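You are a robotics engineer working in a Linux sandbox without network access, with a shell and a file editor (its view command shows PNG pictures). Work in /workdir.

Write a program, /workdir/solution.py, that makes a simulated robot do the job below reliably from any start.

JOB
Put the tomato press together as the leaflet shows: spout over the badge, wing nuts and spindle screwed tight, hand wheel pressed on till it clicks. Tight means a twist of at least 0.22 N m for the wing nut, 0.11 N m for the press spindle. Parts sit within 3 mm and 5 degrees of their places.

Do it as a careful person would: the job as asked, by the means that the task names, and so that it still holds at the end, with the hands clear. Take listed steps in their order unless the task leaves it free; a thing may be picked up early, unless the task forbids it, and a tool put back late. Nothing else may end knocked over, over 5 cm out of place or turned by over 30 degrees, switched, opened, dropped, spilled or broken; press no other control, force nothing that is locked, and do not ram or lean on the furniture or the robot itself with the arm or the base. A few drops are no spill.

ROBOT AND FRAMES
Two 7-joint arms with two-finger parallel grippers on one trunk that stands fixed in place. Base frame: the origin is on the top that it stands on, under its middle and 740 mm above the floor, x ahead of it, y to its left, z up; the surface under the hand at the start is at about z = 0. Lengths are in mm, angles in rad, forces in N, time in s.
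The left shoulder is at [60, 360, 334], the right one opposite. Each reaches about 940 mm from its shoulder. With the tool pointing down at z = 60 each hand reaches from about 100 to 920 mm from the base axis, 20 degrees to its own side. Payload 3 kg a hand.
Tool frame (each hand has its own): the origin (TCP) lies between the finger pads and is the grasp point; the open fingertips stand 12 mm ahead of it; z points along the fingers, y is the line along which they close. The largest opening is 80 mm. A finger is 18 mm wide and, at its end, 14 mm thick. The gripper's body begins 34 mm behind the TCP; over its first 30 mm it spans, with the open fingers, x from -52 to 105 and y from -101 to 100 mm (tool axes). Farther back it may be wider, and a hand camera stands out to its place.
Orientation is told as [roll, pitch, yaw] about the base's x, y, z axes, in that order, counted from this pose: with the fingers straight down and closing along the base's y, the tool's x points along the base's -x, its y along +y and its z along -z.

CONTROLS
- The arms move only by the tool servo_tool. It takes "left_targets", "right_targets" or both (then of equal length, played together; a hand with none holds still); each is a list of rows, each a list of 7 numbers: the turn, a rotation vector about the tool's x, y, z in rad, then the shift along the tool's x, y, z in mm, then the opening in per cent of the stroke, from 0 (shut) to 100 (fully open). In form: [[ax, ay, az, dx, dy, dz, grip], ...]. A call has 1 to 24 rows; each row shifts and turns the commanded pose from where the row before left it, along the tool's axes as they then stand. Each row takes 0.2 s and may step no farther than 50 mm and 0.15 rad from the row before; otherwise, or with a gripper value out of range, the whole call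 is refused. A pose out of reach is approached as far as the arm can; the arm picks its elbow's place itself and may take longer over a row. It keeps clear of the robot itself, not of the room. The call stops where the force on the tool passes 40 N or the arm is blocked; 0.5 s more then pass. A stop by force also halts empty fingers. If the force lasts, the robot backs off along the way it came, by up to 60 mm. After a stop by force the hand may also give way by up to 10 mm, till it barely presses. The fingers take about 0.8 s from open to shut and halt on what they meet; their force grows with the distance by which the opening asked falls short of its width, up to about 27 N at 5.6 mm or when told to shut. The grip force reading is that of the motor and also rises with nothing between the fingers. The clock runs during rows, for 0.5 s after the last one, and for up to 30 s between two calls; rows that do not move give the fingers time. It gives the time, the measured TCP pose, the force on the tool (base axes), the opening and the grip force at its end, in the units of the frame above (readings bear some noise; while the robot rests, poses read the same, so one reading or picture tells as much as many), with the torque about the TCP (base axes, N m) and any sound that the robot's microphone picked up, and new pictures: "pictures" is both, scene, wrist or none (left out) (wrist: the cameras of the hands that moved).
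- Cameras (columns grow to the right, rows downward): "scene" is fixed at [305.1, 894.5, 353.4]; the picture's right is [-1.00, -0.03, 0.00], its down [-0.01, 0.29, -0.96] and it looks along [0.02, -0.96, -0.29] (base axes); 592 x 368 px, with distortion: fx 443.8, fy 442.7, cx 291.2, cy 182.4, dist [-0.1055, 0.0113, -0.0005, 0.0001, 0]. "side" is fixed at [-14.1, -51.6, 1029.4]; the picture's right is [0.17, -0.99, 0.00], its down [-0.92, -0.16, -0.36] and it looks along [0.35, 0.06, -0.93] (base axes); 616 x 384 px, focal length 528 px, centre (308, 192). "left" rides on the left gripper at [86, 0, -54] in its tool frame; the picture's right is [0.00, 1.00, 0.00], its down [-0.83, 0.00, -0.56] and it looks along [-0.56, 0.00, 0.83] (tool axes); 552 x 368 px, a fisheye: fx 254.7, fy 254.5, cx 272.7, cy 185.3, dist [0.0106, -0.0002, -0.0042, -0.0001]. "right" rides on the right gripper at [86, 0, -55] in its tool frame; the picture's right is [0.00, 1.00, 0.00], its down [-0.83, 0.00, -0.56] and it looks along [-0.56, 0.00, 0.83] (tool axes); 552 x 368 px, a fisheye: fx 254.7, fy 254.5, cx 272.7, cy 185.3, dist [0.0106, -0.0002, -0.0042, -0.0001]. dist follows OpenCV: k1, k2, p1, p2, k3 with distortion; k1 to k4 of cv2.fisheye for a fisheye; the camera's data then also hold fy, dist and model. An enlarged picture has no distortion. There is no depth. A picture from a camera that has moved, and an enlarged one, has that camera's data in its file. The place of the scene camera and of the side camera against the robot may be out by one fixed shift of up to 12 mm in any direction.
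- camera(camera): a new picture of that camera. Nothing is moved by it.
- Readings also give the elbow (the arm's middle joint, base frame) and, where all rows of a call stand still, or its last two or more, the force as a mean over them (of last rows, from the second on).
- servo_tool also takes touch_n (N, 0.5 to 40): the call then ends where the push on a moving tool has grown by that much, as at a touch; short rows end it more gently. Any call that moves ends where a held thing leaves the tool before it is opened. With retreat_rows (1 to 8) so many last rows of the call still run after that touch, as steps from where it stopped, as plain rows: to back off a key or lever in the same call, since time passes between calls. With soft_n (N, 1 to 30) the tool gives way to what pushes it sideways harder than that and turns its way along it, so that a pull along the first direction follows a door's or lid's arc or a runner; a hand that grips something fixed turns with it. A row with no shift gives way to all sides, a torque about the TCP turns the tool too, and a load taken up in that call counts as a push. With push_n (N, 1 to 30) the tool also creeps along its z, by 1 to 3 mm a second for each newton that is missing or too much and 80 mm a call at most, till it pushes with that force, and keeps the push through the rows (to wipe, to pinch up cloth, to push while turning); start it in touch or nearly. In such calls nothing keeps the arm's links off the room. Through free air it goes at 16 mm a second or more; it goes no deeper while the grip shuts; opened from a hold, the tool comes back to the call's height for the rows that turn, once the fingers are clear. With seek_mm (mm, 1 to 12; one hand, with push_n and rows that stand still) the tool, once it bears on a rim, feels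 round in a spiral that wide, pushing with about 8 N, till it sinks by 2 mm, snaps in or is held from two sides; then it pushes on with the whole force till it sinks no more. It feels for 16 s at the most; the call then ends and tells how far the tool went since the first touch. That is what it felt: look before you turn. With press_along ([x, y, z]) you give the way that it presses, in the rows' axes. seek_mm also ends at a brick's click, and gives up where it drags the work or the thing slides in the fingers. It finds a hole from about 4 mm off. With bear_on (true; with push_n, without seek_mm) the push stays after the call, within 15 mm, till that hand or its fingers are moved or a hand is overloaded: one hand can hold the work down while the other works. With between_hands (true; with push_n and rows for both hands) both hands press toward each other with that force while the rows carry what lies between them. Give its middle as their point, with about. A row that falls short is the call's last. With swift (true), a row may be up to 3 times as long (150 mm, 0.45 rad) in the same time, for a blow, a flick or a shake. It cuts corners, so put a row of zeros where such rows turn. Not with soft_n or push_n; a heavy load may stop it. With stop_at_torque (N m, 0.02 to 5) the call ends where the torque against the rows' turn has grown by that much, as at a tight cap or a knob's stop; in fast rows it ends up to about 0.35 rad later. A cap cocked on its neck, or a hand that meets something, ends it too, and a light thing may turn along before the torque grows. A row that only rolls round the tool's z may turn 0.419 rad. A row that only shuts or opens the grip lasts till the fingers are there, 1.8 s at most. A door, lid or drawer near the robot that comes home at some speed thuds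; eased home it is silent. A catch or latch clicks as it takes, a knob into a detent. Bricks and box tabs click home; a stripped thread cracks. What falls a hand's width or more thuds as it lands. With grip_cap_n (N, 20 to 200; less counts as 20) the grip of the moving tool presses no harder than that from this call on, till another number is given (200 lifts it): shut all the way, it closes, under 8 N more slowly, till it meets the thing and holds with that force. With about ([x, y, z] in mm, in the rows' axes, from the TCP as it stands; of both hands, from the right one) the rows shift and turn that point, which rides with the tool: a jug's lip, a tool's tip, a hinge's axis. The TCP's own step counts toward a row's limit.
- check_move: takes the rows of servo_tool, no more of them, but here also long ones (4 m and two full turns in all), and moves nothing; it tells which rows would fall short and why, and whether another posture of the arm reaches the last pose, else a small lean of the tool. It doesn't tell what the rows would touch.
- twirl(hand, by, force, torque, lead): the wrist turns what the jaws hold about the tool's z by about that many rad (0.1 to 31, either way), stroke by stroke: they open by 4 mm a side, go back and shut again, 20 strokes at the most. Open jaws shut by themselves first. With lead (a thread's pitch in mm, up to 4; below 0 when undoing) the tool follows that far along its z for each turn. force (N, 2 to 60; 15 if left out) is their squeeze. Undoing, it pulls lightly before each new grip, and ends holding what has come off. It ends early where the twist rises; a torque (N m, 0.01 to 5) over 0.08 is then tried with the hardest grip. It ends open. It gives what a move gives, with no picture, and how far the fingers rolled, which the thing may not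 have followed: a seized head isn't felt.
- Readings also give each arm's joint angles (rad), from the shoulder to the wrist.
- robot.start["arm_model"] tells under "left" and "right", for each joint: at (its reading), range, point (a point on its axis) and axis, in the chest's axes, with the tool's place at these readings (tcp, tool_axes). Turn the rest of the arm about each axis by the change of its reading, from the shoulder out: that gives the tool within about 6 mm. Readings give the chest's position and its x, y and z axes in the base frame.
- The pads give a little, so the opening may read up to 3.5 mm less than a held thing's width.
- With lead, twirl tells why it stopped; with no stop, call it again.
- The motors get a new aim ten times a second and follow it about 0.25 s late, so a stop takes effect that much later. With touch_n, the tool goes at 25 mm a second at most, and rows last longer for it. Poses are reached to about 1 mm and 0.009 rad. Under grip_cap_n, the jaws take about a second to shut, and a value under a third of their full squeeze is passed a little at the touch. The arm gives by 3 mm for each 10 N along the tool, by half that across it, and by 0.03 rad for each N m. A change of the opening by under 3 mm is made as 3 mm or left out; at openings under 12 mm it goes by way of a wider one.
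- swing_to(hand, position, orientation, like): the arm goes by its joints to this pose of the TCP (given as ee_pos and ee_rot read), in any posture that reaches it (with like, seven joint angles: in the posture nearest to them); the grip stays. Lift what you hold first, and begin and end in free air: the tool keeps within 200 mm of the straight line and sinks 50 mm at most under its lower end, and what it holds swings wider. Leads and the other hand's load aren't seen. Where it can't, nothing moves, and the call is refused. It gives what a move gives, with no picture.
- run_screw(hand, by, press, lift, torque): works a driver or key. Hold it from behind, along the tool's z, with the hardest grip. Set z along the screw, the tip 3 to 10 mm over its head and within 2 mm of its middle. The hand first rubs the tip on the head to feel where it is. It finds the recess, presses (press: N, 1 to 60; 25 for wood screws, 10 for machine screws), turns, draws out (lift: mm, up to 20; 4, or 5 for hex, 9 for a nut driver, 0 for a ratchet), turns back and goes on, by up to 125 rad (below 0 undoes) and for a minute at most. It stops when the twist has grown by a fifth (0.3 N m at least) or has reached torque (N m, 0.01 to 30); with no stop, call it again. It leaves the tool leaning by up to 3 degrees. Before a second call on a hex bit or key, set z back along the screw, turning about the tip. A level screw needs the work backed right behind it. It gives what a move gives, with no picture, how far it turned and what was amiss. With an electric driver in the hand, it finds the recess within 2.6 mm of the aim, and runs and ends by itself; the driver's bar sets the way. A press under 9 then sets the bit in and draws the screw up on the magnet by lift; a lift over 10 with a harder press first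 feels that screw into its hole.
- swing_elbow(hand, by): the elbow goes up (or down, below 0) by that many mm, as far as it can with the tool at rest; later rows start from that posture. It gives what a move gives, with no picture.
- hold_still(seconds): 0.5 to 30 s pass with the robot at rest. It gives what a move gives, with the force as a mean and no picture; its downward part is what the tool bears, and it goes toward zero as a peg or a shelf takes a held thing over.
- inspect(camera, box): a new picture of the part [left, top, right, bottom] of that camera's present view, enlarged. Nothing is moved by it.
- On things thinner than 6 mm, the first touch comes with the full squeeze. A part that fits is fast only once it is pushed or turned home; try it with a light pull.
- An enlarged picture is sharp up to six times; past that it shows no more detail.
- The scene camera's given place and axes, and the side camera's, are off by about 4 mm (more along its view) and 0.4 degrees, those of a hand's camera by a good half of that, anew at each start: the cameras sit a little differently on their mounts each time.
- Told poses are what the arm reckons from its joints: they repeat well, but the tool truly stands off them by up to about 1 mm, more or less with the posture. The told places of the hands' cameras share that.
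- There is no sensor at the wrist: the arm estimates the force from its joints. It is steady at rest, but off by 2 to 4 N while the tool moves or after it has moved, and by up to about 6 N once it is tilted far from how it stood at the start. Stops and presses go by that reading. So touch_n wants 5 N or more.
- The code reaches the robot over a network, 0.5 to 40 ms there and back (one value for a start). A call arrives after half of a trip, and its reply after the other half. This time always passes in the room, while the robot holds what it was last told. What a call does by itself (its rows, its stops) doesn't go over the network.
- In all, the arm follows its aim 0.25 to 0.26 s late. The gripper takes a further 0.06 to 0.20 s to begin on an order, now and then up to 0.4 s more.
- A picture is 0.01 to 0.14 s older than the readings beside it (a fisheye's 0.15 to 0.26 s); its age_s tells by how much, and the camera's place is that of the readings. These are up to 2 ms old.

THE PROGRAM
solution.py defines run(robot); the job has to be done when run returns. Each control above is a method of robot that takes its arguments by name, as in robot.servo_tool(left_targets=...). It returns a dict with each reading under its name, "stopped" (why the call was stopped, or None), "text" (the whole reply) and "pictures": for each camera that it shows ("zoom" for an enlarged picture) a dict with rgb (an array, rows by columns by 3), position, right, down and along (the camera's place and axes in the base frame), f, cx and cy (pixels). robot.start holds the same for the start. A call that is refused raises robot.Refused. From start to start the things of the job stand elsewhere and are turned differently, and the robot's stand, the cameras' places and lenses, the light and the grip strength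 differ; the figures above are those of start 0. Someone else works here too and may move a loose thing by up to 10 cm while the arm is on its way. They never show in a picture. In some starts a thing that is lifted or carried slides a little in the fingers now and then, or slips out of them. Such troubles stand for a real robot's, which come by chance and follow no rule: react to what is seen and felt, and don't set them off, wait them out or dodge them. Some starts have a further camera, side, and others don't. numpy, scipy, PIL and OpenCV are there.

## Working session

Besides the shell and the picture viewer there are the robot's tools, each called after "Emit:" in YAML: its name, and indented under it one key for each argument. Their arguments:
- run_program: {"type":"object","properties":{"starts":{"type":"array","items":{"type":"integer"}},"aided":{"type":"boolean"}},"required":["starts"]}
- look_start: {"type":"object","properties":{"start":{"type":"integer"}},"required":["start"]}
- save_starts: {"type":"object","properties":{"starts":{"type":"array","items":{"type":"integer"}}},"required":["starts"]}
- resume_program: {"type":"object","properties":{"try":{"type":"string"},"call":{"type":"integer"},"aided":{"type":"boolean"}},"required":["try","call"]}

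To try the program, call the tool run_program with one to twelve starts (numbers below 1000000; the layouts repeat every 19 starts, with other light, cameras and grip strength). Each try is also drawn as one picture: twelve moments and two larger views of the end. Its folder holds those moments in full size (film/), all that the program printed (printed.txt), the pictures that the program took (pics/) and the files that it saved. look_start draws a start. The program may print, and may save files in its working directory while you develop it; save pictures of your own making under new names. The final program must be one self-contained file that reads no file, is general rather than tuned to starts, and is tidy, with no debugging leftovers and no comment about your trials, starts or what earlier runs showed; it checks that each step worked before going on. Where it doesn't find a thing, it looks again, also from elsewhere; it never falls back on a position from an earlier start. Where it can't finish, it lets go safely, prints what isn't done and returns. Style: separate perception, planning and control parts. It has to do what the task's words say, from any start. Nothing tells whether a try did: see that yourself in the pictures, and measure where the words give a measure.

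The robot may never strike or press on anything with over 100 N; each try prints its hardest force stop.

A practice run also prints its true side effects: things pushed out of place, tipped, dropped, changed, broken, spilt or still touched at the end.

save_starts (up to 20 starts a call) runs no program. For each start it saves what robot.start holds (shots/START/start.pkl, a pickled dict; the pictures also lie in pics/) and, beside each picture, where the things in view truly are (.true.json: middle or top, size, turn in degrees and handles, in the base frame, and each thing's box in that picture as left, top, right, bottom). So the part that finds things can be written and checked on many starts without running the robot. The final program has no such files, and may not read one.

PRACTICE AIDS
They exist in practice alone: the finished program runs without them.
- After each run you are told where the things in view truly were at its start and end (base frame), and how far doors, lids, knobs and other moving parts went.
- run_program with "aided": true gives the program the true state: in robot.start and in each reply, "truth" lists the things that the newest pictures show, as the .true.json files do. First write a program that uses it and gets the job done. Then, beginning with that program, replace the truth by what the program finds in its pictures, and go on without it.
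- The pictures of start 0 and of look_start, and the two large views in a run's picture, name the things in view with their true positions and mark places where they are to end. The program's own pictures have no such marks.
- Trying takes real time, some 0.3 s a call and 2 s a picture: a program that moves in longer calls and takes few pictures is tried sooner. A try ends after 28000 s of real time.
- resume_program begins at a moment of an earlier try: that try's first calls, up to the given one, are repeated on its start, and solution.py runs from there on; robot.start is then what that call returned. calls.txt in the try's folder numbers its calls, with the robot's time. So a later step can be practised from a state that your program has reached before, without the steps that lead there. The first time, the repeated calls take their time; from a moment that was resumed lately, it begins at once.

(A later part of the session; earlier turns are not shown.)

```bash
cd /workdir && cat src/f_control.py src/g_skills.py
```

```text
# ======================================================================================
# Control I: one arm's motions, grip and camera
# ======================================================================================

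TOUCH, BUMP = 7.0, 15.0    # forces (N) that end a careful move, and a move through what should be air


class Trouble(Exception):
    """A step that did not go as planned."""


class Arm:
    """Drives one arm and keeps track of its state and of what it holds."""

    ROW_SHIFT, ROW_TURN, ROW_ROLL, ROWS = 40.0, 0.14, 0.4, 24
    FIELD = np.array([[-180.0, -170.0], [180.0, 165.0]])    # the useful part of the fisheye picture

    def __init__(self, robot, side):
        self.robot, self.side = robot, side
        self.model = Kinematics(side, robot.start)
        self.load = None
        self.read(robot.start)
        self.take(None, np.eye(4))
        self.opening = self.gap
        self.lens = robot.start["pictures"][side]
        self.told_mount = placed(CAMERA_MOUNT, apply(inverse(self.pose), self.lens["position"]))
        self.mount_error, self.wood = np.eye(4), np.zeros(2)

    def read(self, reply):
        def value(name):
            return np.array(reply[f"{self.side}_{name}"], float)

        self.reply = reply
        self.pose = pose_from_reading(value("ee_pos"), value("ee_rot"))
        self.joints, self.gap = value("joint angles"), float(value("finger_gap"))
        self.force, self.torque = value("ft_force"), value("torque")
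        if self.load and self.gap < self.load_width / 4:
            lost, self.load = self.load, None
            raise Trouble(f"the {lost.kind} slipped out of the fingers")

    def points(self):
        return hand_points(self.gap, self.load and self.load.shape, inverse(self.grip))

    def blockers(self, tool):
        held = [(self.load.shape, tool @ self.grip)] if self.load else []
        return [(FINGER, tool @ frame) for frame in finger_frames(self.gap)] + held

    def rows(self, rows, **options):
        """Play rows of (turn, shift) in the tool's axes. Returns why they were stopped, or None."""
        grip = float(np.clip(self.opening / FULL_GAP * 100, 0, 100))
        for first in range(0, len(rows), self.ROWS):
            targets = [[*map(float, row), grip] for row in rows[first:first + self.ROWS]]
            self.read(self.robot.servo_tool(**{self.side + "_targets": targets}, pictures="none", **options))
            if self.reply["stopped"]:
                return self.reply["stopped"]
        return None

    def move(self, *way, step=ROW_SHIFT, **options):
        """Straight moves of the tool from pose to pose. Returns why they were stopped, or None."""
        rows = []
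        for start, goal in zip((self.pose, *way), way):
            change = inverse(start) @ goal
            spin = rotation_vector(change)
            count = int(max(np.linalg.norm(change[:3, 3]) / step, np.linalg.norm(spin) / self.ROW_TURN)) + 1
            rows += [[*spin / count, *turn(-spin * k / count)[:3, :3] @ change[:3, 3] / count] for k in range(count)]
        return self.rows(rows, **options)

    def go(self, *way, **options):
        """The same through free air, where nothing should stop the tool."""
        stop = self.move(*way, **options)
        if stop or distance_between(self.pose, way[-1]) > 8:
            self.model.shunned += [] if stop else [self.joints]
            raise Trouble(f"the {self.side} hand did not get where it was sent ({stop or 'out of reach'})")

    def settle(self, goal, point=(0.0, 0.0, 0.0), tolerance=0.35, lean=0.012):
        """Go to a pose, and correct until the given point of the tool is where that pose has it."""
        self.go(goal, step=25.0)
        for _ in range(5):
            miss, leaning = apply(goal, point) - apply(self.pose, point), angle_between(self.pose, goal) > lean
            if np.linalg.norm(miss[:2]) < tolerance and abs(miss[2]) < 1.0 and not leaning:
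                break
            self.go(goal if leaning else moved(self.pose, 0.7 * miss))
        note("settle", _, miss, angle_between(self.pose, goal))

    def lower(self, distance, step, **options):
        """Straight down, or up, in rows of at most one step. Returns why that was stopped, or None."""
        count = int(abs(distance) / step) + 1
        return self.rows([[0, 0, 0, *(-distance / count * self.pose[2, :3])]] * count, **options)

    def feel_down(self, height, step, force=TOUCH):
        """Down to a height, going on after a touch as long as the tool gets deeper. Returns whether it got there."""
        for attempt in range(4):
            before = self.pose[2, 3]
            if before < height + 0.5 or not self.lower(before - height, 1.0 if attempt else step, touch_n=force):
                return True
            note("touch", self.pose[2, 3] - height, self.force)
            if before - self.pose[2, 3] < 1.5 or self.pose[2, 3] < height + 4 and step <= 1.0:
                break
        return False

    def hop(self, joints):
        """Go to a nearby posture. Returns False if the robot refuses."""
        pose = self.model.tool(joints)
        try:
            self.read(self.robot.swing_to(hand=self.side, position=pose[:3, 3].tolist(),
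                                          orientation=angles_of(pose).tolist(), like=joints.tolist()))
        except self.robot.Refused:
            note("refused", self.side, self.joints, joints)
            return False
        if np.abs((self.joints - joints)[[1, 3, 5]]).max() > 0.05: note("swing off", self.side, joints, self.joints - joints, self.pose[:3, 3] - pose[:3, 3])    # DEV
        if self.reply["stopped"]:
            raise Trouble(f"the {self.side} arm was stopped: {self.reply['stopped']}")
        return True

    def swing(self, joints):
        """Go to a posture along the straight line in joint space, in short hops.
        Returns the posture to which the robot refused to go, or None."""
        hops = int((np.abs(joints - self.joints) / [0.7, 0.7, 0.9, 0.7, 1.2, 1.2, 2.9]).max()) + 1
        waypoints, refusals = list(np.linspace(self.joints, joints, hops + 1)[1:]), 0
        while waypoints:
            if self.hop(waypoints[0]):
                waypoints.pop(0)
            elif refusals < 4 and np.abs(waypoints[0] - self.joints).max() > 0.4:
                refusals += 1
                waypoints.insert(0, (self.joints + waypoints[0]) / 2)
            else:
                return waypoints[0]
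        return None

    def set_opening(self, opening, **options):
        self.opening = opening
        self.rows([[0.0] * 6], **options)

    def shut_gently(self, width):
        """Close the fingers on something of about this width, without knocking it."""
        steps = [*spaced(self.gap, max(width - 4, 0.0), 3.5)[1:], 0.0] if width > 12 else [0.0]
        self.opening = 0.0
        targets = [[0.0] * 6 + [float(gap / FULL_GAP * 100)] for gap in steps]
        self.read(self.robot.servo_tool(**{self.side + "_targets": targets}, pictures="none"))

    def twirl(self, angle, thread):
        """Spin what is between the fingers down its thread. Returns how far they rolled, and why they stopped."""
        self.load = None
        self.read(self.robot.twirl(hand=self.side, by=angle, force=15, lead=thread.pitch, torque=thread.snug))
        self.opening = self.gap
        note("twirl", self.pose[:3, 3], self.gap, {k: v for k, v in self.reply.items() if k in ("fingers rolled", "strokes", "stopped")})
        return self.reply["fingers rolled"], self.reply["stopped"]

    def twist(self):
        """The torque with which things resist a roll of the tool."""
        return -self.torque @ self.pose[:3, 2]

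    def take(self, body, grip):
        """Note that the fingers hold this body, at this pose in the tool's frame."""
        self.load, self.load_width, self.last_down = body, self.gap, -self.pose[2, :3]
        self.grip = self.first_grip = grip

    def rest(self, seconds=0.5):
        self.read(self.robot.hold_still(seconds=seconds))

    def offsets_of(self, tool, points):
        """Where points show in the hand camera's fisheye picture, from its centre."""
        local = apply(inverse(tool @ self.told_mount), points)
        angles = np.arctan2(np.hypot(local[..., 0], local[..., 1]), local[..., 2])
        return self.lens["f"] * angles[..., None] * unit(local[..., :2])

    def share_seen(self, tool, points, others):
        """The share of the points that the camera would show with the hand at this pose."""
        offsets, eye = self.offsets_of(tool, points), (tool @ self.told_mount)[:3, 3]
        seen = ((offsets > self.FIELD[0] + 10) & (offsets < self.FIELD[1] - 10)).all(1)
        for blocker in self.blockers(tool) + others:
            seen[seen] = ~hidden_by(*blocker, points[seen], eye)
        return seen.mean()

    def photo(self, points, margin):
        """An enlarged picture of the points and a margin around them. The arm should be at rest."""
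        points = (np.reshape(points, (-1, 1, 3)) + margin * np.r_[np.eye(3), -np.eye(3)]).reshape(-1, 3)
        offsets = np.clip(self.offsets_of(self.pose, points), *self.FIELD)
        half = np.minimum(max(np.ptp(offsets, axis=0).max() / 2, 46), np.ptp(self.FIELD, axis=0) / 2)
        middle = np.clip((offsets.min(0) + offsets.max(0)) / 2, self.FIELD[0] + half, self.FIELD[1] - half)
        return self.zoom(middle - half, middle + half)

    def zoom(self, low, high):
        """An enlarged picture of a part of the fisheye's, given by its corners' offsets from the centre."""
        frame = [int(v) for v in np.r_[low, high] + [self.lens["cx"], self.lens["cy"]] * 2]
        picture = self.robot.inspect(camera=self.side, box=frame)["pictures"]["zoom"]
        view = View(np.asarray(picture["rgb"]), camera_pose(picture) @ self.mount_error, picture["f"],
                    (picture["cx"] - 0.5, picture["cy"] - 0.5), self.blockers(self.pose))
        view.wood = self.wood
        return view

    def calibrate(self):
        """Find how the camera really sits on the hand, from pictures of the finger pads."""
        self.mount_error, shots = np.eye(4), []
        for gap in (24.0, 76.0):
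            self.set_opening(gap)
            self.rest()
            for side in (-1, 1):
                view = self.photo(apply(self.pose, (0, side * (gap / 2 + 5), 2)), 21.0)
                view.pose = self.told_mount
                shots.append((view, pad_edges(self.gap, side)))
        error, support = true_mount(shots)
        note("mount", self.side, error[:3, 3], support)
        if support > 0.6:
            self.mount_error = error
        return support > 0.6


# ======================================================================================
# Control II: both arms among the things on the table
# ======================================================================================

TALLEST_LOOSE_THING = 160.0


class Rig:
    """Moves the arms without collisions."""

    def __init__(self, robot, scene):
        self.scene = scene
        self.arms = {side: Arm(robot, side) for side in SIDES}

    def other(self, arm):
        return self.arms["left" if arm.side == "right" else "right"]

    def holder(self):
        """The arm that has a part in its fingers, if any."""
        return next((arm for arm in self.arms.values() if arm.load), None)

    def heights(self, without=(), besides=()):
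        """Until the leaflet has been seen, the far part of the table is kept clear of."""
        heights = HeightMap([*self.scene.bodies([*without, *(arm.load for arm in self.arms.values())]), *besides])
        heights = heights if self.scene.built else heights.raised(TALLEST_LOOSE_THING, 100.0)
        return heights if self.scene.others else heights.raised(SHAPES["leaflet"].high[2] + 7, 540.0)

    def space(self, arm, heights=None, other_joints=None):
        other = self.other(arm)
        return FreeSpace(heights or self.heights(), self.scene.walls, arm.model, other.model,
                         other.joints if other_joints is None else other_joints)

    def spaces(self, arm):
        """The arm's free space if loose things might stand anywhere, and as they were last seen."""
        heights = self.heights()
        return self.space(arm, heights.raised(TALLEST_LOOSE_THING, 100.0)), self.space(arm, heights)

    def working_spaces(self, body, besides=()):
        """Each arm's free space for handling this part, with the other arm parked."""
        heights = self.heights([body], besides)
        return {side: self.space(arm, heights, parking_for(self.other(arm).model, self.scene))
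                for side, arm in self.arms.items()}

    def rise(self, arm, spaces):
        """Lift the hand straight up to where it may travel."""
        for _ in range(8):
            for space in spaces:
                top = space.above(arm.joints, arm.points())
                if top is not None:
                    return None if top is arm.joints else arm.go(arm.model.tool(top))
            if spaces[-1].hovers([arm.pose], arm.points())[0]:
                return None
            arm.go(moved(arm.pose, 25 * UP), touch_n=BUMP)

    def cross(self, arm, joints, spaces):
        """Swing from one posture over the things to another one."""
        points = arm.points()
        for _ in range(5):
            path = next(filter(None, (space.path(arm.joints, joints, points) for space in spaces)), None)
            if path is None:
                break
            refused = next((r for r in map(arm.swing, path) if r is not None), None)
            if refused is None:
                return
            arm.model.shunned.append(refused)
            if spaces[-1].way_free(arm.joints, [arm.pose, arm.model.tool(refused)], points):
                arm.move(arm.model.tool(refused))
            if not spaces[-1].welcome(joints)[0]:
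                if distance_between(arm.pose, arm.model.tool(joints)) < 5:
                    return
                break
        raise Trouble(f"the {arm.side} arm finds no way to where it is needed")

    def travel(self, arm, joints):
        """Take the arm to a posture: up, across, and down with care."""
        spaces = self.spaces(arm)
        self.rise(arm, spaces)
        top = spaces[0].above(joints, arm.points())
        self.cross(arm, joints if top is None else top, spaces)
        if distance_between(arm.pose, arm.model.tool(joints)) > 8:
            arm.go(arm.model.tool(joints), step=10.0, touch_n=BUMP)

    def is_parked(self, arm):
        return np.abs(arm.joints - parking_for(arm.model, self.scene)).max() < 0.2

    def park(self, arm):
        if not self.is_parked(arm):
            self.travel(arm, parking_for(arm.model, self.scene))

    def working_arm(self):
        return min(self.arms.values(), key=self.is_parked)

    def take_turn(self, side):
        """The arm of that side, with the other one out of its way."""
        self.park(self.other(self.arms[side]))
        return self.arms[side]
< truncated lines 307-347 >
...e found."""
        views, wide_views = [], []
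        holder = self.rig.holder()
        for lanes in self.LANES:
            for side in sorted(SIDES, key=lambda s: self.rig.is_parked(self.rig.arms[s])):
                near, wide = self._sweep(side, lanes[side])
                views, wide_views = views + near, wide_views + wide
            if wide_views:
                read_walls(self.scene, views + wide_views)
            press_found = read_table(self.scene, views, wide_views, holder and holder.load)
            note("survey", [(b.kind, b.middle.round()) for b in self.scene.bodies()])
            if press_found and set(wanted) <= {body.kind for body in self.scene.loose}:
                return

    def close_views(self, arm, subjects, margin, others):
        """Pictures of each subject (some points) from two places near the hand's pose, to which it returns."""
        home, space, hand = arm.pose, self.rig.space(arm), arm.points()
        points = np.concatenate([subject[::len(subject) // 40 + 1] for subject in subjects])
        poses = [moved(home, step) for step in self.STEPS_ASIDE]
        ways = [[home, placed(home, [*home[:2, 3], pose[2, 3]]), pose] for pose in poses]
        sights = unit([(pose @ CAMERA_MOUNT)[:3, 3] - points.mean(0) for pose in poses])
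        shares = np.array([arm.share_seen(pose, points, others) for pose in poses])
        merits = shares / (shares.max() + 0.01) + 0.3 * sights[:, 2] - 0.002 * np.array(self.STEPS_ASIDE)[:, 2]
        merits[0] += 0.1
        pairs = merits + merits[:, None] + 1.6 * np.minimum(np.arccos(np.clip(sights @ sights.T, -1, 1)), 0.5)
        free = functools.lru_cache(None)(lambda k: k == 0 or space.way_free(arm.joints, ways[k], hand))
        ranked = (divmod(k, len(poses)) for k in np.argsort(-pairs, axis=None))
        views = []
        for k in sorted(set(next(pair for pair in ranked if free(pair[0]) and free(pair[1]))), reverse=True):
            if k and arm.move(*ways[k][1:]):
                raise Trouble(f"the {arm.side} hand was stopped on its way to a look")
            arm.rest()
            views += [arm.photo(subject, margin) for subject in subjects]
            if k:
                arm.go(*ways[k][1::-1])
        return views

    def locate_press(self, views, others=()):
        """Fit the press as it is built so far to close views. Returns how well they confirm it."""
        shape, pose = self.scene.press_shape(), self.scene.built[0].pose
        found, support = best_fit(shape, moved(pose, -pose[2, 3] * UP), views, (1e-4, 1e-4, 0.02, 3, 3, 0.02), others)
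        self.scene.shift_press(found @ inverse(pose))
        note("press", found[:3, 3], yaw_of(found), "moved", found[:3, 3] - pose[:3, 3], support)
        return support

    def locate_support(self, arm, hold, place):
        """Measure where the thing is onto which the held part is to go."""
        support, shape = place.support, arm.load.shape
        middles = [(x, 0, 0) for x in COLUMNS] if arm.load.kind == "crossbar" else [(0, 0, 0)]
        radius = 5.0 if arm.load.kind in ("crossbar", "sleeve", "washer", "nut", "button") else shape.high[0] + 8
        ring = np.array([(radius * math.cos(a), radius * math.sin(a), place.entry + 1) for a in circle_of(12)])
        others = self.scene.blockers([arm.load, support])
        views = self.close_views(arm, [apply(hold.part, ring + middle) for middle in middles], 22.0, others)
        doubt, widest = (1e-4, 1e-4, 0.01, 3, 3, 2), 3.0
        if support in self.scene.built:
            if self.locate_press(views) < 0.35:
                show(views, self.scene.blockers([arm.load]))
                raise Trouble("the press is not where it was")
            doubt, widest = (1e-4, 1e-4, 0.005, 1, 1, 0.7), 1.5
        others = self.scene.blockers([arm.load, support])
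        pose, _ = best_fit(support.shape, support.pose, views, doubt, others, widest=widest)
        note("support", support.kind, pose[:3, 3], "moved", pose[:3, 3] - support.pose[:3, 3], _)
        show(views, [(support.shape, pose)], others)
        support.pose = pose

    def go_above(self, body):
        """The arm whose camera looks down on a part from close by. If none does, one is brought there."""
        arm = self.rig.working_arm()
        if arm.pose[2, 2] < -0.8 and np.linalg.norm(arm.pose[:3, 3] - body.middle) < 160 or self.rig.holder():
            return arm
        spaces = self.rig.working_spaces(body, [body])
        for height, x, side in itertools.product((190, 270), (50, -50, 110), (arm.side, self.rig.other(arm).side)):
            looker = self.rig.arms[side]
            joints = spaces[side].lookout(body.middle + (x, 0, height), body.middle, looker.joints, looker.points())
            if joints is not None:
                self.rig.travel(self.rig.take_turn(side), joints)
                return looker
        return arm

    def examine(self, arm, body):
        """Measure a loose part's pose from close by; if it is on the press, the press's too."""
        mark = LOOKS[body.kind].mark or body.shape
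        subject = np.concatenate([body.surface(9.0), apply(body.pose, mark.surface(2.0 if mark is not body.shape else 9.0))])
        views = self.close_views(arm, [subject], 14.0, self.scene.blockers())
        if self.scene.built[0].covers(body.middle) and body.middle[2] > BASE_TOP:
            self.locate_press(views, [(body.shape, body.pose)])
        area = body.middle[:2] + np.array([[-1], [1]]) * (15 + body.shape.reach / 3)
        match = Search(body.kind, views, self.scene, area, without=[body]).close_up(body.pose)
        note("examine", body.kind, match.body.middle, tilt_of(match.body.pose), "moved", match.body.middle - body.middle, match.likeness)
        show(views, [(body.shape, match.body.pose)], self.scene.blockers([body]))
        if match.likeness < PLAUSIBLE + 0.1:
            raise Trouble(f"the {body.kind} is not where it was")
        body.pose, body.examined = match.body.pose, True

    def measure_grip(self, arm):
        """Measure how the held part sits in the fingers."""
        body = arm.load
        arm.rest()
        view = arm.photo(apply(arm.pose @ arm.grip, body.shape.surface(9.0)), 8.0)
        view.pose, view.blockers = inverse(arm.pose) @ view.pose, arm.blockers(np.eye(4))[:2]
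        grip, support = held_pose(body.shape, arm.first_grip, arm.grip, view, [arm.last_down, -arm.pose[2, :3]])
        note("grip", body.kind, arm.gap, (grip @ inverse(arm.first_grip))[:3, 3], rotation_vector(grip @ inverse(arm.first_grip)), support)
        show([view], [(body.shape, grip)])
        arm.grip, arm.last_down = grip, -arm.pose[2, :3]


# ======================================================================================
# Control IV: taking and placing parts
# ======================================================================================

class Handler:
    """Picks parts up and sets them down."""

    def __init__(self, rig, observer):
        self.rig, self.scene, self.observer = rig, rig.scene, observer

    def approach(self, arm, body, hold, keep_upright=False):
        """Hover over a part and look at it. Returns the tool's pose for the grip, or None if the part
        lies so differently that the grip has to be planned again."""
        arm.set_opening(hold.opening)
        self.rig.travel(arm, hold.hover)
        self.observer.examine(arm, body)
        if not keep_upright:
            self.scene.set_down(body)
        tool = nearest_alike(body.kind, body.upright_pose if keep_upright else body.pose, hold.part) @ hold.grasp.pose
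        miss = (tool - hold.tool)[:3, 3] * [1, 1, 0.7]
        if np.linalg.norm(miss) < 3.5 and angle_between(tool, hold.tool) < 0.1:
            return tool
        note("replan", miss, angle_between(tool, hold.tool))
        return None

    def reach(self, arm, body, tool):
        """Bring the open fingers down around a part: right down to the ground, if a thin one lies there."""
        tips = apply(tool, finger_points(arm.gap, 3.0))
        grounded = body.kind in ("nut", "washer") and (tips[:, 2] - self.scene.ground(tips)).min() < 2.2
        arm.settle(moved(tool, 22 * UP), tolerance=0.6, lean=0.02)
        stop = arm.lower(arm.pose[2, 3] - tool[2, 3] + 0.2, 2.0, touch_n=TOUCH + 1)
        note("down", bool(stop), arm.pose[:3, 3] - tool[:3, 3], arm.force)
        if arm.pose[2, 3] > tool[2, 3] + 3:
            raise Trouble(f"the fingers met something on their way to the {body.kind}")
        if grounded and not stop:
            stop = arm.lower(6.0, 0.8, touch_n=TOUCH - 1)
            note("grounded", bool(stop), arm.pose[:3, 3] - tool[:3, 3], arm.force)
        elif stop and not grounded:
            arm.lower(-0.8, 1.0)

    def close_on(self, arm, body, hold):
        """Shut the fingers on a part. If they get no good grip, they leave it again. Returns whether they hold it."""
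        width = hold.grasp.width
        arm.shut_gently(width)
        note("shut", arm.gap, arm.force)
        by_wing_tips = body.kind == "nut" and width > 38
        least = 39.7 - 0.4 * body.fumbles if by_wing_tips else max(width / 2, width - 5.0) - 0.5
        if least < arm.gap < min(1.5 * width, width + 5.0):
            return True
        body.fumbles += 1
        self.let_go(arm, hold)
        if body.fumbles % 3 == 0:
            raise Trouble(f"the fingers do not close on the {body.kind} as they should")
        return False

    def pick(self, arm, body, hold, tool):
        """Take a part and lift it. Returns whether it is in the fingers."""
        hover = arm.pose[2, 3]
        self.reach(arm, body, tool)
        if not self.close_on(arm, body, hold):
            return False
        arm.take(body, moved(inverse(arm.pose) @ tool, (0, -(inverse(arm.pose) @ tool)[1, 3], 0)) @ inverse(hold.grasp.pose))
        arm.lower(-12.0, 4.0)
        arm.go(placed(arm.pose, [*arm.pose[:2, 3], hover]), step=20.0)
        self.observer.measure_grip(arm)
        return True

    def insert(self, arm, target, hold, place):
        """Lower the held part onto its seat by feel. Returns whether it got there."""
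        tool = target @ inverse(arm.grip)
        arm.settle(moved(tool, (place.entry + 5) * UP), arm.grip[:3, 3], lean=0.008)
        end = hold.rise if place.drop else -3.0
        for height, step in ((max(place.entry - 5, 4), 1.0), (4 + hold.rise, 4.0), (end, 1.0)):
            if not arm.feel_down(tool[2, 3] + height, step):
                break
        note("inserted", apply(arm.pose, arm.grip[:3, 3]) - target[:3, 3], arm.force, arm.torque)
        return arm.pose[2, 3] < tool[2, 3] + hold.rise + 3.0

    def put(self, arm, hold, place):
        """Take the held part to a place and seat it there, still holding it.
        Returns False if it has shifted in the fingers so far that the move has to be planned again."""
        if has_shifted(arm.grip, hold):
            return False
        self.rig.travel(arm, hold.hover)
        hover, frame = arm.pose, place.support or Body(arm.load.kind, hold.part)
        seat = inverse(frame.pose) @ hold.part
        for _ in range(3):
            if place.support:
                self.observer.locate_support(arm, hold, place)
            self.observer.measure_grip(arm)
            if has_shifted(arm.grip, hold):
                return False
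            hold = hold._replace(part=frame.pose @ seat)
            if self.insert(arm, hold.part, hold, place):
                arm.load.pose, arm.load.moves = place.at_rest(hold.part), arm.load.moves + 1
                return True
            arm.go(placed(arm.pose, [*arm.pose[:2, 3], hover[2, 3]]), hover, step=10.0)
        raise Trouble(f"the {arm.load.kind} does not go into its place")

    def centre(self, arm):
        """Slide the held part, and whatever it touches, to the middle of the press."""
        aside = (self.scene.built[0].pose - arm.pose @ arm.grip)[:3, 3] * (1, 1, 0)
        note("centre", aside)
        if np.linalg.norm(aside) > 0.6:
            arm.settle(moved(arm.pose, aside + 2.0 * UP), arm.grip[:3, 3], lean=0.02)
            arm.feel_down(arm.pose[2, 3] - 4.0, 1.0)
            arm.load.pose = moved(arm.load.pose, aside)

    def let_go(self, arm, hold):
        arm.load = None
        arm.set_opening(hold.opening)
        note("open", arm.gap, arm.force)
        arm.lower(-12.0, 4.0)
        arm.go(placed(arm.pose, [*arm.pose[:2, 3], arm.model.tool(hold.hover)[2, 3]]), step=25.0)


def has_shifted(grip, hold):
    """Whether a part sits in the fingers so differently that the hand may lack room."""
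    change = grip @ hold.grasp.pose
    return np.linalg.norm(change[:3, 3]) > 2.5 or np.linalg.norm(rotation_vector(change)) > 0.07


class Fastener:
    """Screws or presses a part home. The hand is on it already, in line with it."""

    TWIST_RESERVE = 3.0    # the wrist's torque is only an estimate, and includes the fingers' rubbing

    @staticmethod
    def run_down(arm, thread, height):
        """Spin a part down its thread, for as long as the hand stays over it. Returns whether it came to a stop."""
        start, travel = arm.pose[:3, 3], 0.0
        while travel < height + 2 * thread.pitch:
            rolled, stop = arm.twirl(3 * math.pi, thread)
            if stop or rolled < 0.1 or np.linalg.norm((arm.pose[:3, 3] - start)[:2]) > 2.5:
                return "twist" in str(stop)
            travel += thread.pitch * rolled / (2 * math.pi)
            arm.settle(placed(upright(arm.pose, 0.0, -UP), start - min(travel, height) * UP), tolerance=0.7, lean=0.02)
        return False

    def tighten(self, arm, thread):
        """One stroke in small steps, until the part resists hard, or fairly hard for long. Returns whether it does."""
        arm.rest()
        idle, twists = arm.twist(), [0.0] * 12
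        while len(twists) < 76 and not arm.rows([[0, 0, 0.05, 0, 0, 0]]) and arm.model.slack(arm.joints) > 0.03:
            twists.append(arm.twist() - idle)
            if max(twists[-1], 1.5 * np.median(twists[-12:])) > self.TWIST_RESERVE * thread.tight:
                note("tighten", np.array(twists[12:]), arm.gap)
                return True
        note("tighten FAILED", np.array(twists[12:]), arm.gap)
        return False

    @staticmethod
    def push(arm, force):
        """Push straight down, then ease off. Returns whether something was heard to click."""
        arm.rows([[0.0] * 6] * 15, push_n=force)
        note("push", arm.pose[:3, 3], arm.force, arm.reply.get("heard"))
        clicked = any(sound in str(arm.reply.get("heard")) for sound in ("click", "snap"))
        arm.rows([[0.0] * 6] * 10, push_n=1.0)
        return clicked

    def press(self, arm):
        """Press a part home. Returns whether it clicked, or else holds against a light pull."""
        if self.push(arm, 26.0):
            return True
        holds = bool(arm.lower(-7.0, 0.5, touch_n=TOUCH))
        note("pull", holds, arm.pose[:3, 3], arm.force)
        return self.push(arm, 30.0) or holds
```

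```bash
cd /workdir && cat src/h_task.py src/b_parts.py
```

```text
# ======================================================================================
# The job, step by step
# ======================================================================================

class Assembler:
    """Carries out the leaflet's steps, and goes on from whatever it finds when one goes wrong."""

    ACTIONS_PER_STEP, TROUBLES_PER_STEP = 30, 9
    SEATED = 2.0    # a part that is seen within this height of its seat counts as seated

    def __init__(self, robot):
        self.scene = Scene()
        self.rig = Rig(robot, self.scene)
        self.observer = Observer(self.rig)
        self.handler = Handler(self.rig, self.observer)
        self.fastener = Fastener()

    def prepare(self):
        for arm in self.rig.arms.values():
            arm.move(placed(arm.pose, [430, max(arm.pose[1, 3], -350), 370]))
            for _ in range(3):
                if arm.calibrate():
                    break
                arm.move(moved(arm.pose, (-40, 0, 0)))
        self.observer.survey([fit.kind for fit in LEAFLET_STEPS])
        if not self.scene.built:
            raise Trouble("the base of the press is nowhere to be seen")

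    def carry_out(self, fit):
        troubles, in_doubt = 0, False
        for _ in range(self.ACTIONS_PER_STEP):
            try:
                if in_doubt:
                    self.hands_up()
                    self.observer.survey([fit.kind])
                    in_doubt = False
                done = self.advance(fit)
                if done:
                    return self.scene.build(done)
            except Trouble as trouble:
                troubles, in_doubt = troubles + 1, True
                note("TROUBLE", trouble)
                if troubles == self.TROUBLES_PER_STEP:
                    raise
                print(f"At the {fit.kind}: {trouble}. Looking again.")
        raise Trouble(f"the {fit.kind} does not come to sit as it should")

    def advance(self, fit):
        """Do the next thing that this step needs. Returns the part once it is seen to be in place and fast."""
        if any(self.lay_aside(body) for body in self.in_the_way(fit)):
            return None
        holder = self.rig.holder()
        bodies = [holder.load] if holder else [body for body in self.scene.loose if body.kind == fit.kind]
        if not bodies or bodies[0].kind != fit.kind:
            raise Trouble(f"no {fit.kind} is at hand")
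        body = min(bodies, key=lambda body: height_over_seat(body, fit, self.scene))
        height = math.inf if holder else height_over_seat(body, fit, self.scene)
        if height > fit.stand_off + self.SEATED:
            return self.bring(fit, bodies)
        if fit.stand_off:
            return self.fasten(fit, body, height)
        return self.check(self.observer.go_above(body), body, fit)

    def check(self, arm, body, fit):
        """Look at a part. Returns it if it is on its seat."""
        self.observer.examine(arm, body)
        note("CHECK", fit.kind, (inverse(self.scene.part(fit.mate).pose) @ body.pose)[:3, 3] - fit.seat, yaw_of(inverse(self.scene.built[0].pose) @ body.pose), height_over_seat(body, fit, self.scene))
        if height_over_seat(body, fit, self.scene) > self.SEATED:
            return None
        seat = seat_of(fit, self.scene)
        body.pose = placed(body.upright_pose, [*(body.upright_pose if fit.guide else seat)[:2, 3], seat[2, 3]])
        if fit.kind == "crossbar":
            body.pose = nearest_alike(fit.kind, seat, body.pose)
        return body

    def plan(self, body, goal):
        holder = self.rig.holder()
        held = holder and (holder.side, Grasp(inverse(holder.grip), holder.gap + 1.0))
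        return plan_move(body, goal, self.scene, self.rig.working_spaces(body), held)

    def carry(self, body, move):
        """Take a part to where the move ends. Returns the arm that then holds it there, or None."""
        note("=====", body.kind, move.side, "held" if self.rig.holder() else body.middle, math.degrees(math.acos(-min(move.pick.grasp.pose[2, 2], 1) * .99999)), move.pick.grasp.width, move.cost, move.put.part[:3, 3], tilt_of(move.put.part), move.pick.opening, move.put.opening, move.put.rise)
        arm, body.snug = self.rig.take_turn(move.side), False
        if not arm.load:
            tool = self.handler.approach(arm, body, move.pick)
            if tool is None or not self.handler.pick(arm, body, move.pick, tool):
                return None
        return arm if self.handler.put(arm, move.put, move.place) else None

    def in_the_way(self, fit):
        """The parts of later steps that are in the fingers, or that the crossbar would shut in."""
        holder = self.rig.holder()
        if holder or fit.kind != "crossbar":
            return [holder.load] if holder and holder.load.kind != fit.kind else []
        crossbar = Body(fit.kind, seat_of(fit, self.scene))
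        return [body for body in self.scene.loose if body.kind != fit.kind and crossbar.covers(body.middle, -SHUT_IN)
                and not plan_move(body, None, self.scene, self.rig.working_spaces(body, [crossbar]))]

    def lay_aside(self, body):
        """Move a part to an open spot. Returns whether there is a way to do so."""
        move = self.plan(body, None)
        arm = move and self.carry(body, move)
        if arm:
            self.handler.let_go(arm, move.put)
        return bool(move)

    def bring(self, fit, bodies):
        """Make one move toward the goal with the handiest of these parts."""
        goal = goal_of(fit, self.scene)
        plans = [(move, body) for body in bodies for move in [self.plan(body, goal)] if move]
        if not plans:
            return self.look_closer(bodies)
        move, body = min(plans, key=lambda plan: (plan[0].place is not goal, plan[0].cost))
        arm = self.carry(body, move)
        if not arm:
            return None
        if move.place is goal and goal.straight:
            return self.drive_home(arm, body, fit, move.put, fit.stand_off)
        if move.place is goal and fit.guide:
            self.handler.centre(arm)
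        self.handler.let_go(arm, move.put)
        return None

    def look_closer(self, bodies):
        """No grip was found on these parts; perhaps one of them lies otherwise than it seemed from afar."""
        body = next((body for body in bodies if not body.examined), None)
        if not body:
            raise Trouble(f"no way was found to take the {bodies[0].kind} to its place")
        self.observer.examine(self.observer.go_above(body), body)
        self.scene.set_down(body)

    def fasten(self, fit, body, height):
        """Take a part that has been started on its seat from above, and drive it on."""
        body.snug = body.snug and height < self.SEATED
        by_wings = fit.kind == "nut" and body.snug
        found = MovePlanner(body, self.rig.working_spaces(body), WING_FORK if by_wings else None).hold_from_above()
        if not found:
            raise Trouble(f"neither hand gets above the {fit.kind}")
        note("===== fasten", fit.kind, height, found[0], found[1].cost, found[1].joints)
        arm, hold = self.rig.take_turn(found[0]), found[1]
        tool = self.handler.approach(arm, body, hold, keep_upright=True)
        if tool is None or abs(height_over_seat(body, fit, self.scene) - height) > self.SEATED:
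            return None
        self.handler.reach(arm, body, tool)
        if by_wings:
            arm.set_opening(hold.grasp.width)
        elif not self.handler.close_on(arm, body, hold):
            return None
        return self.drive_home(arm, body, fit, hold, height)

    def drive_home(self, arm, body, fit, hold, height):
        """Press, spin down or tighten the part in the fingers. Returns it if it is then fast on its seat."""
        fast = False
        if not fit.thread:
            fast = self.fastener.press(arm)
        elif body.snug:
            fast = body.snug = self.fastener.tighten(arm, fit.thread)
        else:
            body.snug = self.fastener.run_down(arm, fit.thread, height)
        body.pose = placed(upright(arm.pose @ inverse(hold.grasp.pose)), seat_of(fit, self.scene)[:3, 3])
        if hold.grasp is WING_FORK[0]:
            body.pose = body.pose @ rot_z(FORK_LAG)
            arm.rows([[0, 0, -FORK_LAG / 3, 0, 0, 0]] * 3)
        self.handler.let_go(arm, hold._replace(opening=max(hold.opening, arm.opening)))
        seated = self.check(arm, body, fit)
        return seated if fast else None

    def hands_up(self):
        """Open the fingers that hold no part, and lift both hands clear of everything."""
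        for arm in self.rig.arms.values():
            if not arm.load and arm.opening < arm.gap - 1:
                arm.set_opening(min(arm.gap + 9, FULL_GAP))
            self.rig.rise(arm, self.rig.spaces(arm))

    def retire(self):
        """Lay down what is still held, and take both hands away."""
        self.hands_up()
        for _ in range(3):
            if self.rig.holder():
                self.lay_aside(self.rig.holder().load)
        for arm in self.rig.arms.values():
            self.rig.park(arm)


def run(robot):
    robot = Counted(robot)    # DEV
    assembler, steps = Assembler(robot), list(LEAFLET_STEPS)
    try:
        assembler.prepare()
        while steps:
            save_state(steps[0].kind, assembler.rig)    # DEV
            assembler.carry_out(steps[0])
            steps.pop(0)
        print("The press is put together.")
    except (Trouble, robot.Refused) as trouble:
        print(f"Stopped, as {trouble}. Not done: {', '.join(fit.kind for fit in steps)}.")
    try:
        assembler.retire()
    except (Trouble, robot.Refused) as trouble:
        print(f"The hands could not be taken away, as {trouble}.")


# ======================================================================================
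# The parts of the press. Each has its origin at the middle of its underside, z up.
# ======================================================================================

COLUMN_X = 82.0
BOARD_TOP, BASE_TOP, WASHER_PEG_TOP = 8.0, 18.0, 16.0
TUBE, SLEEVE_PEGS, WASHER_PEGS = shift(20, -12), (shift(20, 100), shift(20, 45)), (shift(-70, 105), shift(-70, 55))
WING = [(6.5, 3), (14, 4.7), (20.6, 12), (20.3, 17.5), (18, 20.5), (13, 20.4), (6.5, 10.5)]

NUT_ROLL = 0.28    # a nut that lies on its side rolls this far, until one wing is on the ground

SPOUT = cylinder(5, 59, 84, frame=shift(z=9) @ rot_x(math.pi / 2))
BADGE = box(-36, 36, -70, -67, 3, 15)
SPINDLE_TUBE = cylinder(9.4, BOARD_TOP, 42, bore=6.8, frame=TUBE)

SHAPES = {
    "base": Shape(
        box(-99, 99, -67, 67, 1, 17), BADGE,
        *[Round([(3.85, 17), (4, 153.6), (2.9, 156)], frame=shift(x)) for x in (-COLUMN_X, COLUMN_X)],
        *[Round([(5.3, 18), (5.3, 22), (2, 28)], frame=shift(x, y)) for x in (-46.7, 46.7) for y in (-46.7, 46.7)]),
    "basin": Shape(
        Round([(60, 0), (60, 26)], [(57.5, 4), (57.5, 26)]), Round([(5, 4), (5, 12.7), (3.7, 14)]), SPOUT),
    "disc": Shape(
        Round([(43.5, 0.3), (43.5, 7), (11.8, 7), (11.8, 22)], [(6, 0), (6, 22)]),
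        Round([(41.4, 8)], [(39.2, 8)])),
    "drum": Shape(cylinder(48, 0, 66, bore=45.3)),
    "plate": Shape(Round([(43.5, 0), (43.5, 6), (11.9, 6), (11.9, 56), (4, 56), (4, 62.8), (2.8, 64)])),
    "button": Shape(Round([(12, 0.2), (12, 8.8), (12, 13), (11, 14)], [(5.3, 0), (4.7, 0.8), (4.7, 9)])),
    "sleeve": Shape(Round([(10, 0), (10, 110)], [(5.6, 0), (4.5, 1), (4.5, 109), (5.6, 110)])),
    "crossbar": Shape(box(-100, 100, -16, 16, 0, 16), Round([(13.9, 16), (13.9, 24)], [(6.6, 16), (6.6, 23), (7.6, 24)]),
                      *[Round([(4.8, 16)], frame=shift(x)) for x in (-COLUMN_X, COLUMN_X)]),
    "washer": Shape(Round([(10.45, 0), (10.95, 0.5), (10.95, 2.5), (10.45, 3)],
                          [(5.1, 0), (4.5, 0.6), (4.5, 2.4), (5.1, 3)])),
    "nut": Shape(Round([(8, 0.3), (8, 10.8)], [(5.2, 0), (4.3, 0.9), (4.3, 10.1), (5.2, 11)]),
                 *[Prism(WING, -2, 2, rot_z(a) @ rot_x(math.pi / 2)) for a in (0, math.pi)]),
    "spindle": Shape(Round([(3.8, 0), (6, 2.4), (6, 32), (11.8, 32), (11.8, 53.6), (5, 54), (5, 64), (4.2, 65)])),
    "wheel": Shape(Round([(12.7, 0), (12.7, 15.2), (28, 15.2), (28, 25.1)], [(5.2, 0), (5.2, 10)])),
    "drying board": Shape(box(-138, 138, -148, 148, 0, BOARD_TOP)),
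    "peg board": Shape(
        box(-119, 119, -129, 129, 0, BOARD_TOP), SPINDLE_TUBE,
        *[cylinder(3.5, BOARD_TOP, 40, frame=peg) for peg in SLEEVE_PEGS],
        *[Round([(7, BOARD_TOP), (7, WASHER_PEG_TOP), (3.1, WASHER_PEG_TOP), (3.1, 20)], frame=peg) for peg in WASHER_PEGS]),
    "leaflet": Shape(Prism([(-97, 0), (97, 0), (97, 268), (48, 268)], -210, 210, rot_x(math.pi / 2))),
}


class Body:
    """A part at a pose."""

    def __init__(self, kind, pose):
        self.kind, self.shape, self.pose = kind, SHAPES[kind], pose
        self.seat = np.eye(4)    # its pose on the base, once it is built in
        self.snug = False        # whether it has been spun down its thread to a stop
        self.fumbles = 0         # how often the fingers have closed on it poorly
        self.moves = 0           # how often it has been set down
        self.examined = False    # whether it has been seen from close by

    @property
    def middle(self):
        return apply(self.pose, self.shape.middle)

    @property
    def upright_pose(self):
        return upright(self.pose, 0.7 * self.shape.high[2])

    def surface(self, step):
        return apply(self.pose, self.shape.surface(step))

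    def covers(self, points, inset=0.0):
        """Which points lie over or under the body, if it stands upright."""
        local = apply(inverse(self.pose), points)[..., :2]
        return ((local > self.shape.low[:2] + inset) & (local < self.shape.high[:2] - inset)).all(-1)


class Thread(NamedTuple):
    pitch: float
    tight: float     # the twist (N m) from which on it counts as tight
    snug: float      # the twist up to which the fingertips can spin it


class Fit(NamedTuple):
    """How a part goes onto another one."""

    kind: str
    mate: str
    seat: tuple               # its place in the mate's frame
    entry: float              # how far above its seat it first meets anything
    drop: float = 0.0         # how far above its seat it may be let go
    guide: str = None         # the part, itself loose on its seat, that it has to pass on its way down
    stand_off: float = 0.0    # how far above its seat it comes to rest until it is screwed or pressed home
    thread: Thread = None


COLUMNS = (COLUMN_X, -COLUMN_X)
LEAFLET_STEPS = [
    Fit("basin", "base", (0, 0, 18), 8),
    Fit("disc", "basin", (0, 0, 4), 10),
    Fit("drum", "base", (0, 0, 22), 7, guide="disc"),
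    Fit("plate", "base", (0, 0, 44), 44, guide="drum"),
    Fit("button", "plate", (0, 0, 56), 8, drop=4),
    *[Fit("sleeve", "base", (x, 0, 18), 138, drop=8) for x in COLUMNS],
    Fit("crossbar", "base", (0, 0, 128), 28),
    *[Fit("washer", "base", (x, 0, 144), 12, drop=5) for x in COLUMNS],
    *[Fit("nut", "base", (x, 0, 147), 9, stand_off=7.6, thread=Thread(1.25, 0.22, 0.15)) for x in COLUMNS],
    Fit("spindle", "crossbar", (0, 0, -8), 32, stand_off=21.0, thread=Thread(3.0, 0.11, 0.3)),
    Fit("wheel", "spindle", (0, 0, 54), 11, stand_off=2.0),
]


def look_alikes(kind, pose, count=24):
    """The poses at which a part of this kind fills the same space."""
    if kind in ("base", "basin"):
        return [pose]
    if kind in ("crossbar", "nut"):
        return [pose, pose @ rot_z(math.pi)]
    poses = [pose]
    if kind in ("sleeve", "washer", "drum") and pose[2, 2] < 0.5:
        poses.append(pose @ shift(z=SHAPES[kind].high[2]) @ rot_x(math.pi))
    if tilt_of(pose) > 0.1:
        poses = [p @ rot_z(math.atan2(p[2, 1], p[2, 0])) for p in poses]
    return [p @ rot_z(a) for p in poses for a in circle_of(count)]


def nearest_alike(kind, pose, reference):
    return max(look_alikes(kind, pose, 180), key=lambda alike: (alike[:3, :3] * reference[:3, :3]).sum())
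```

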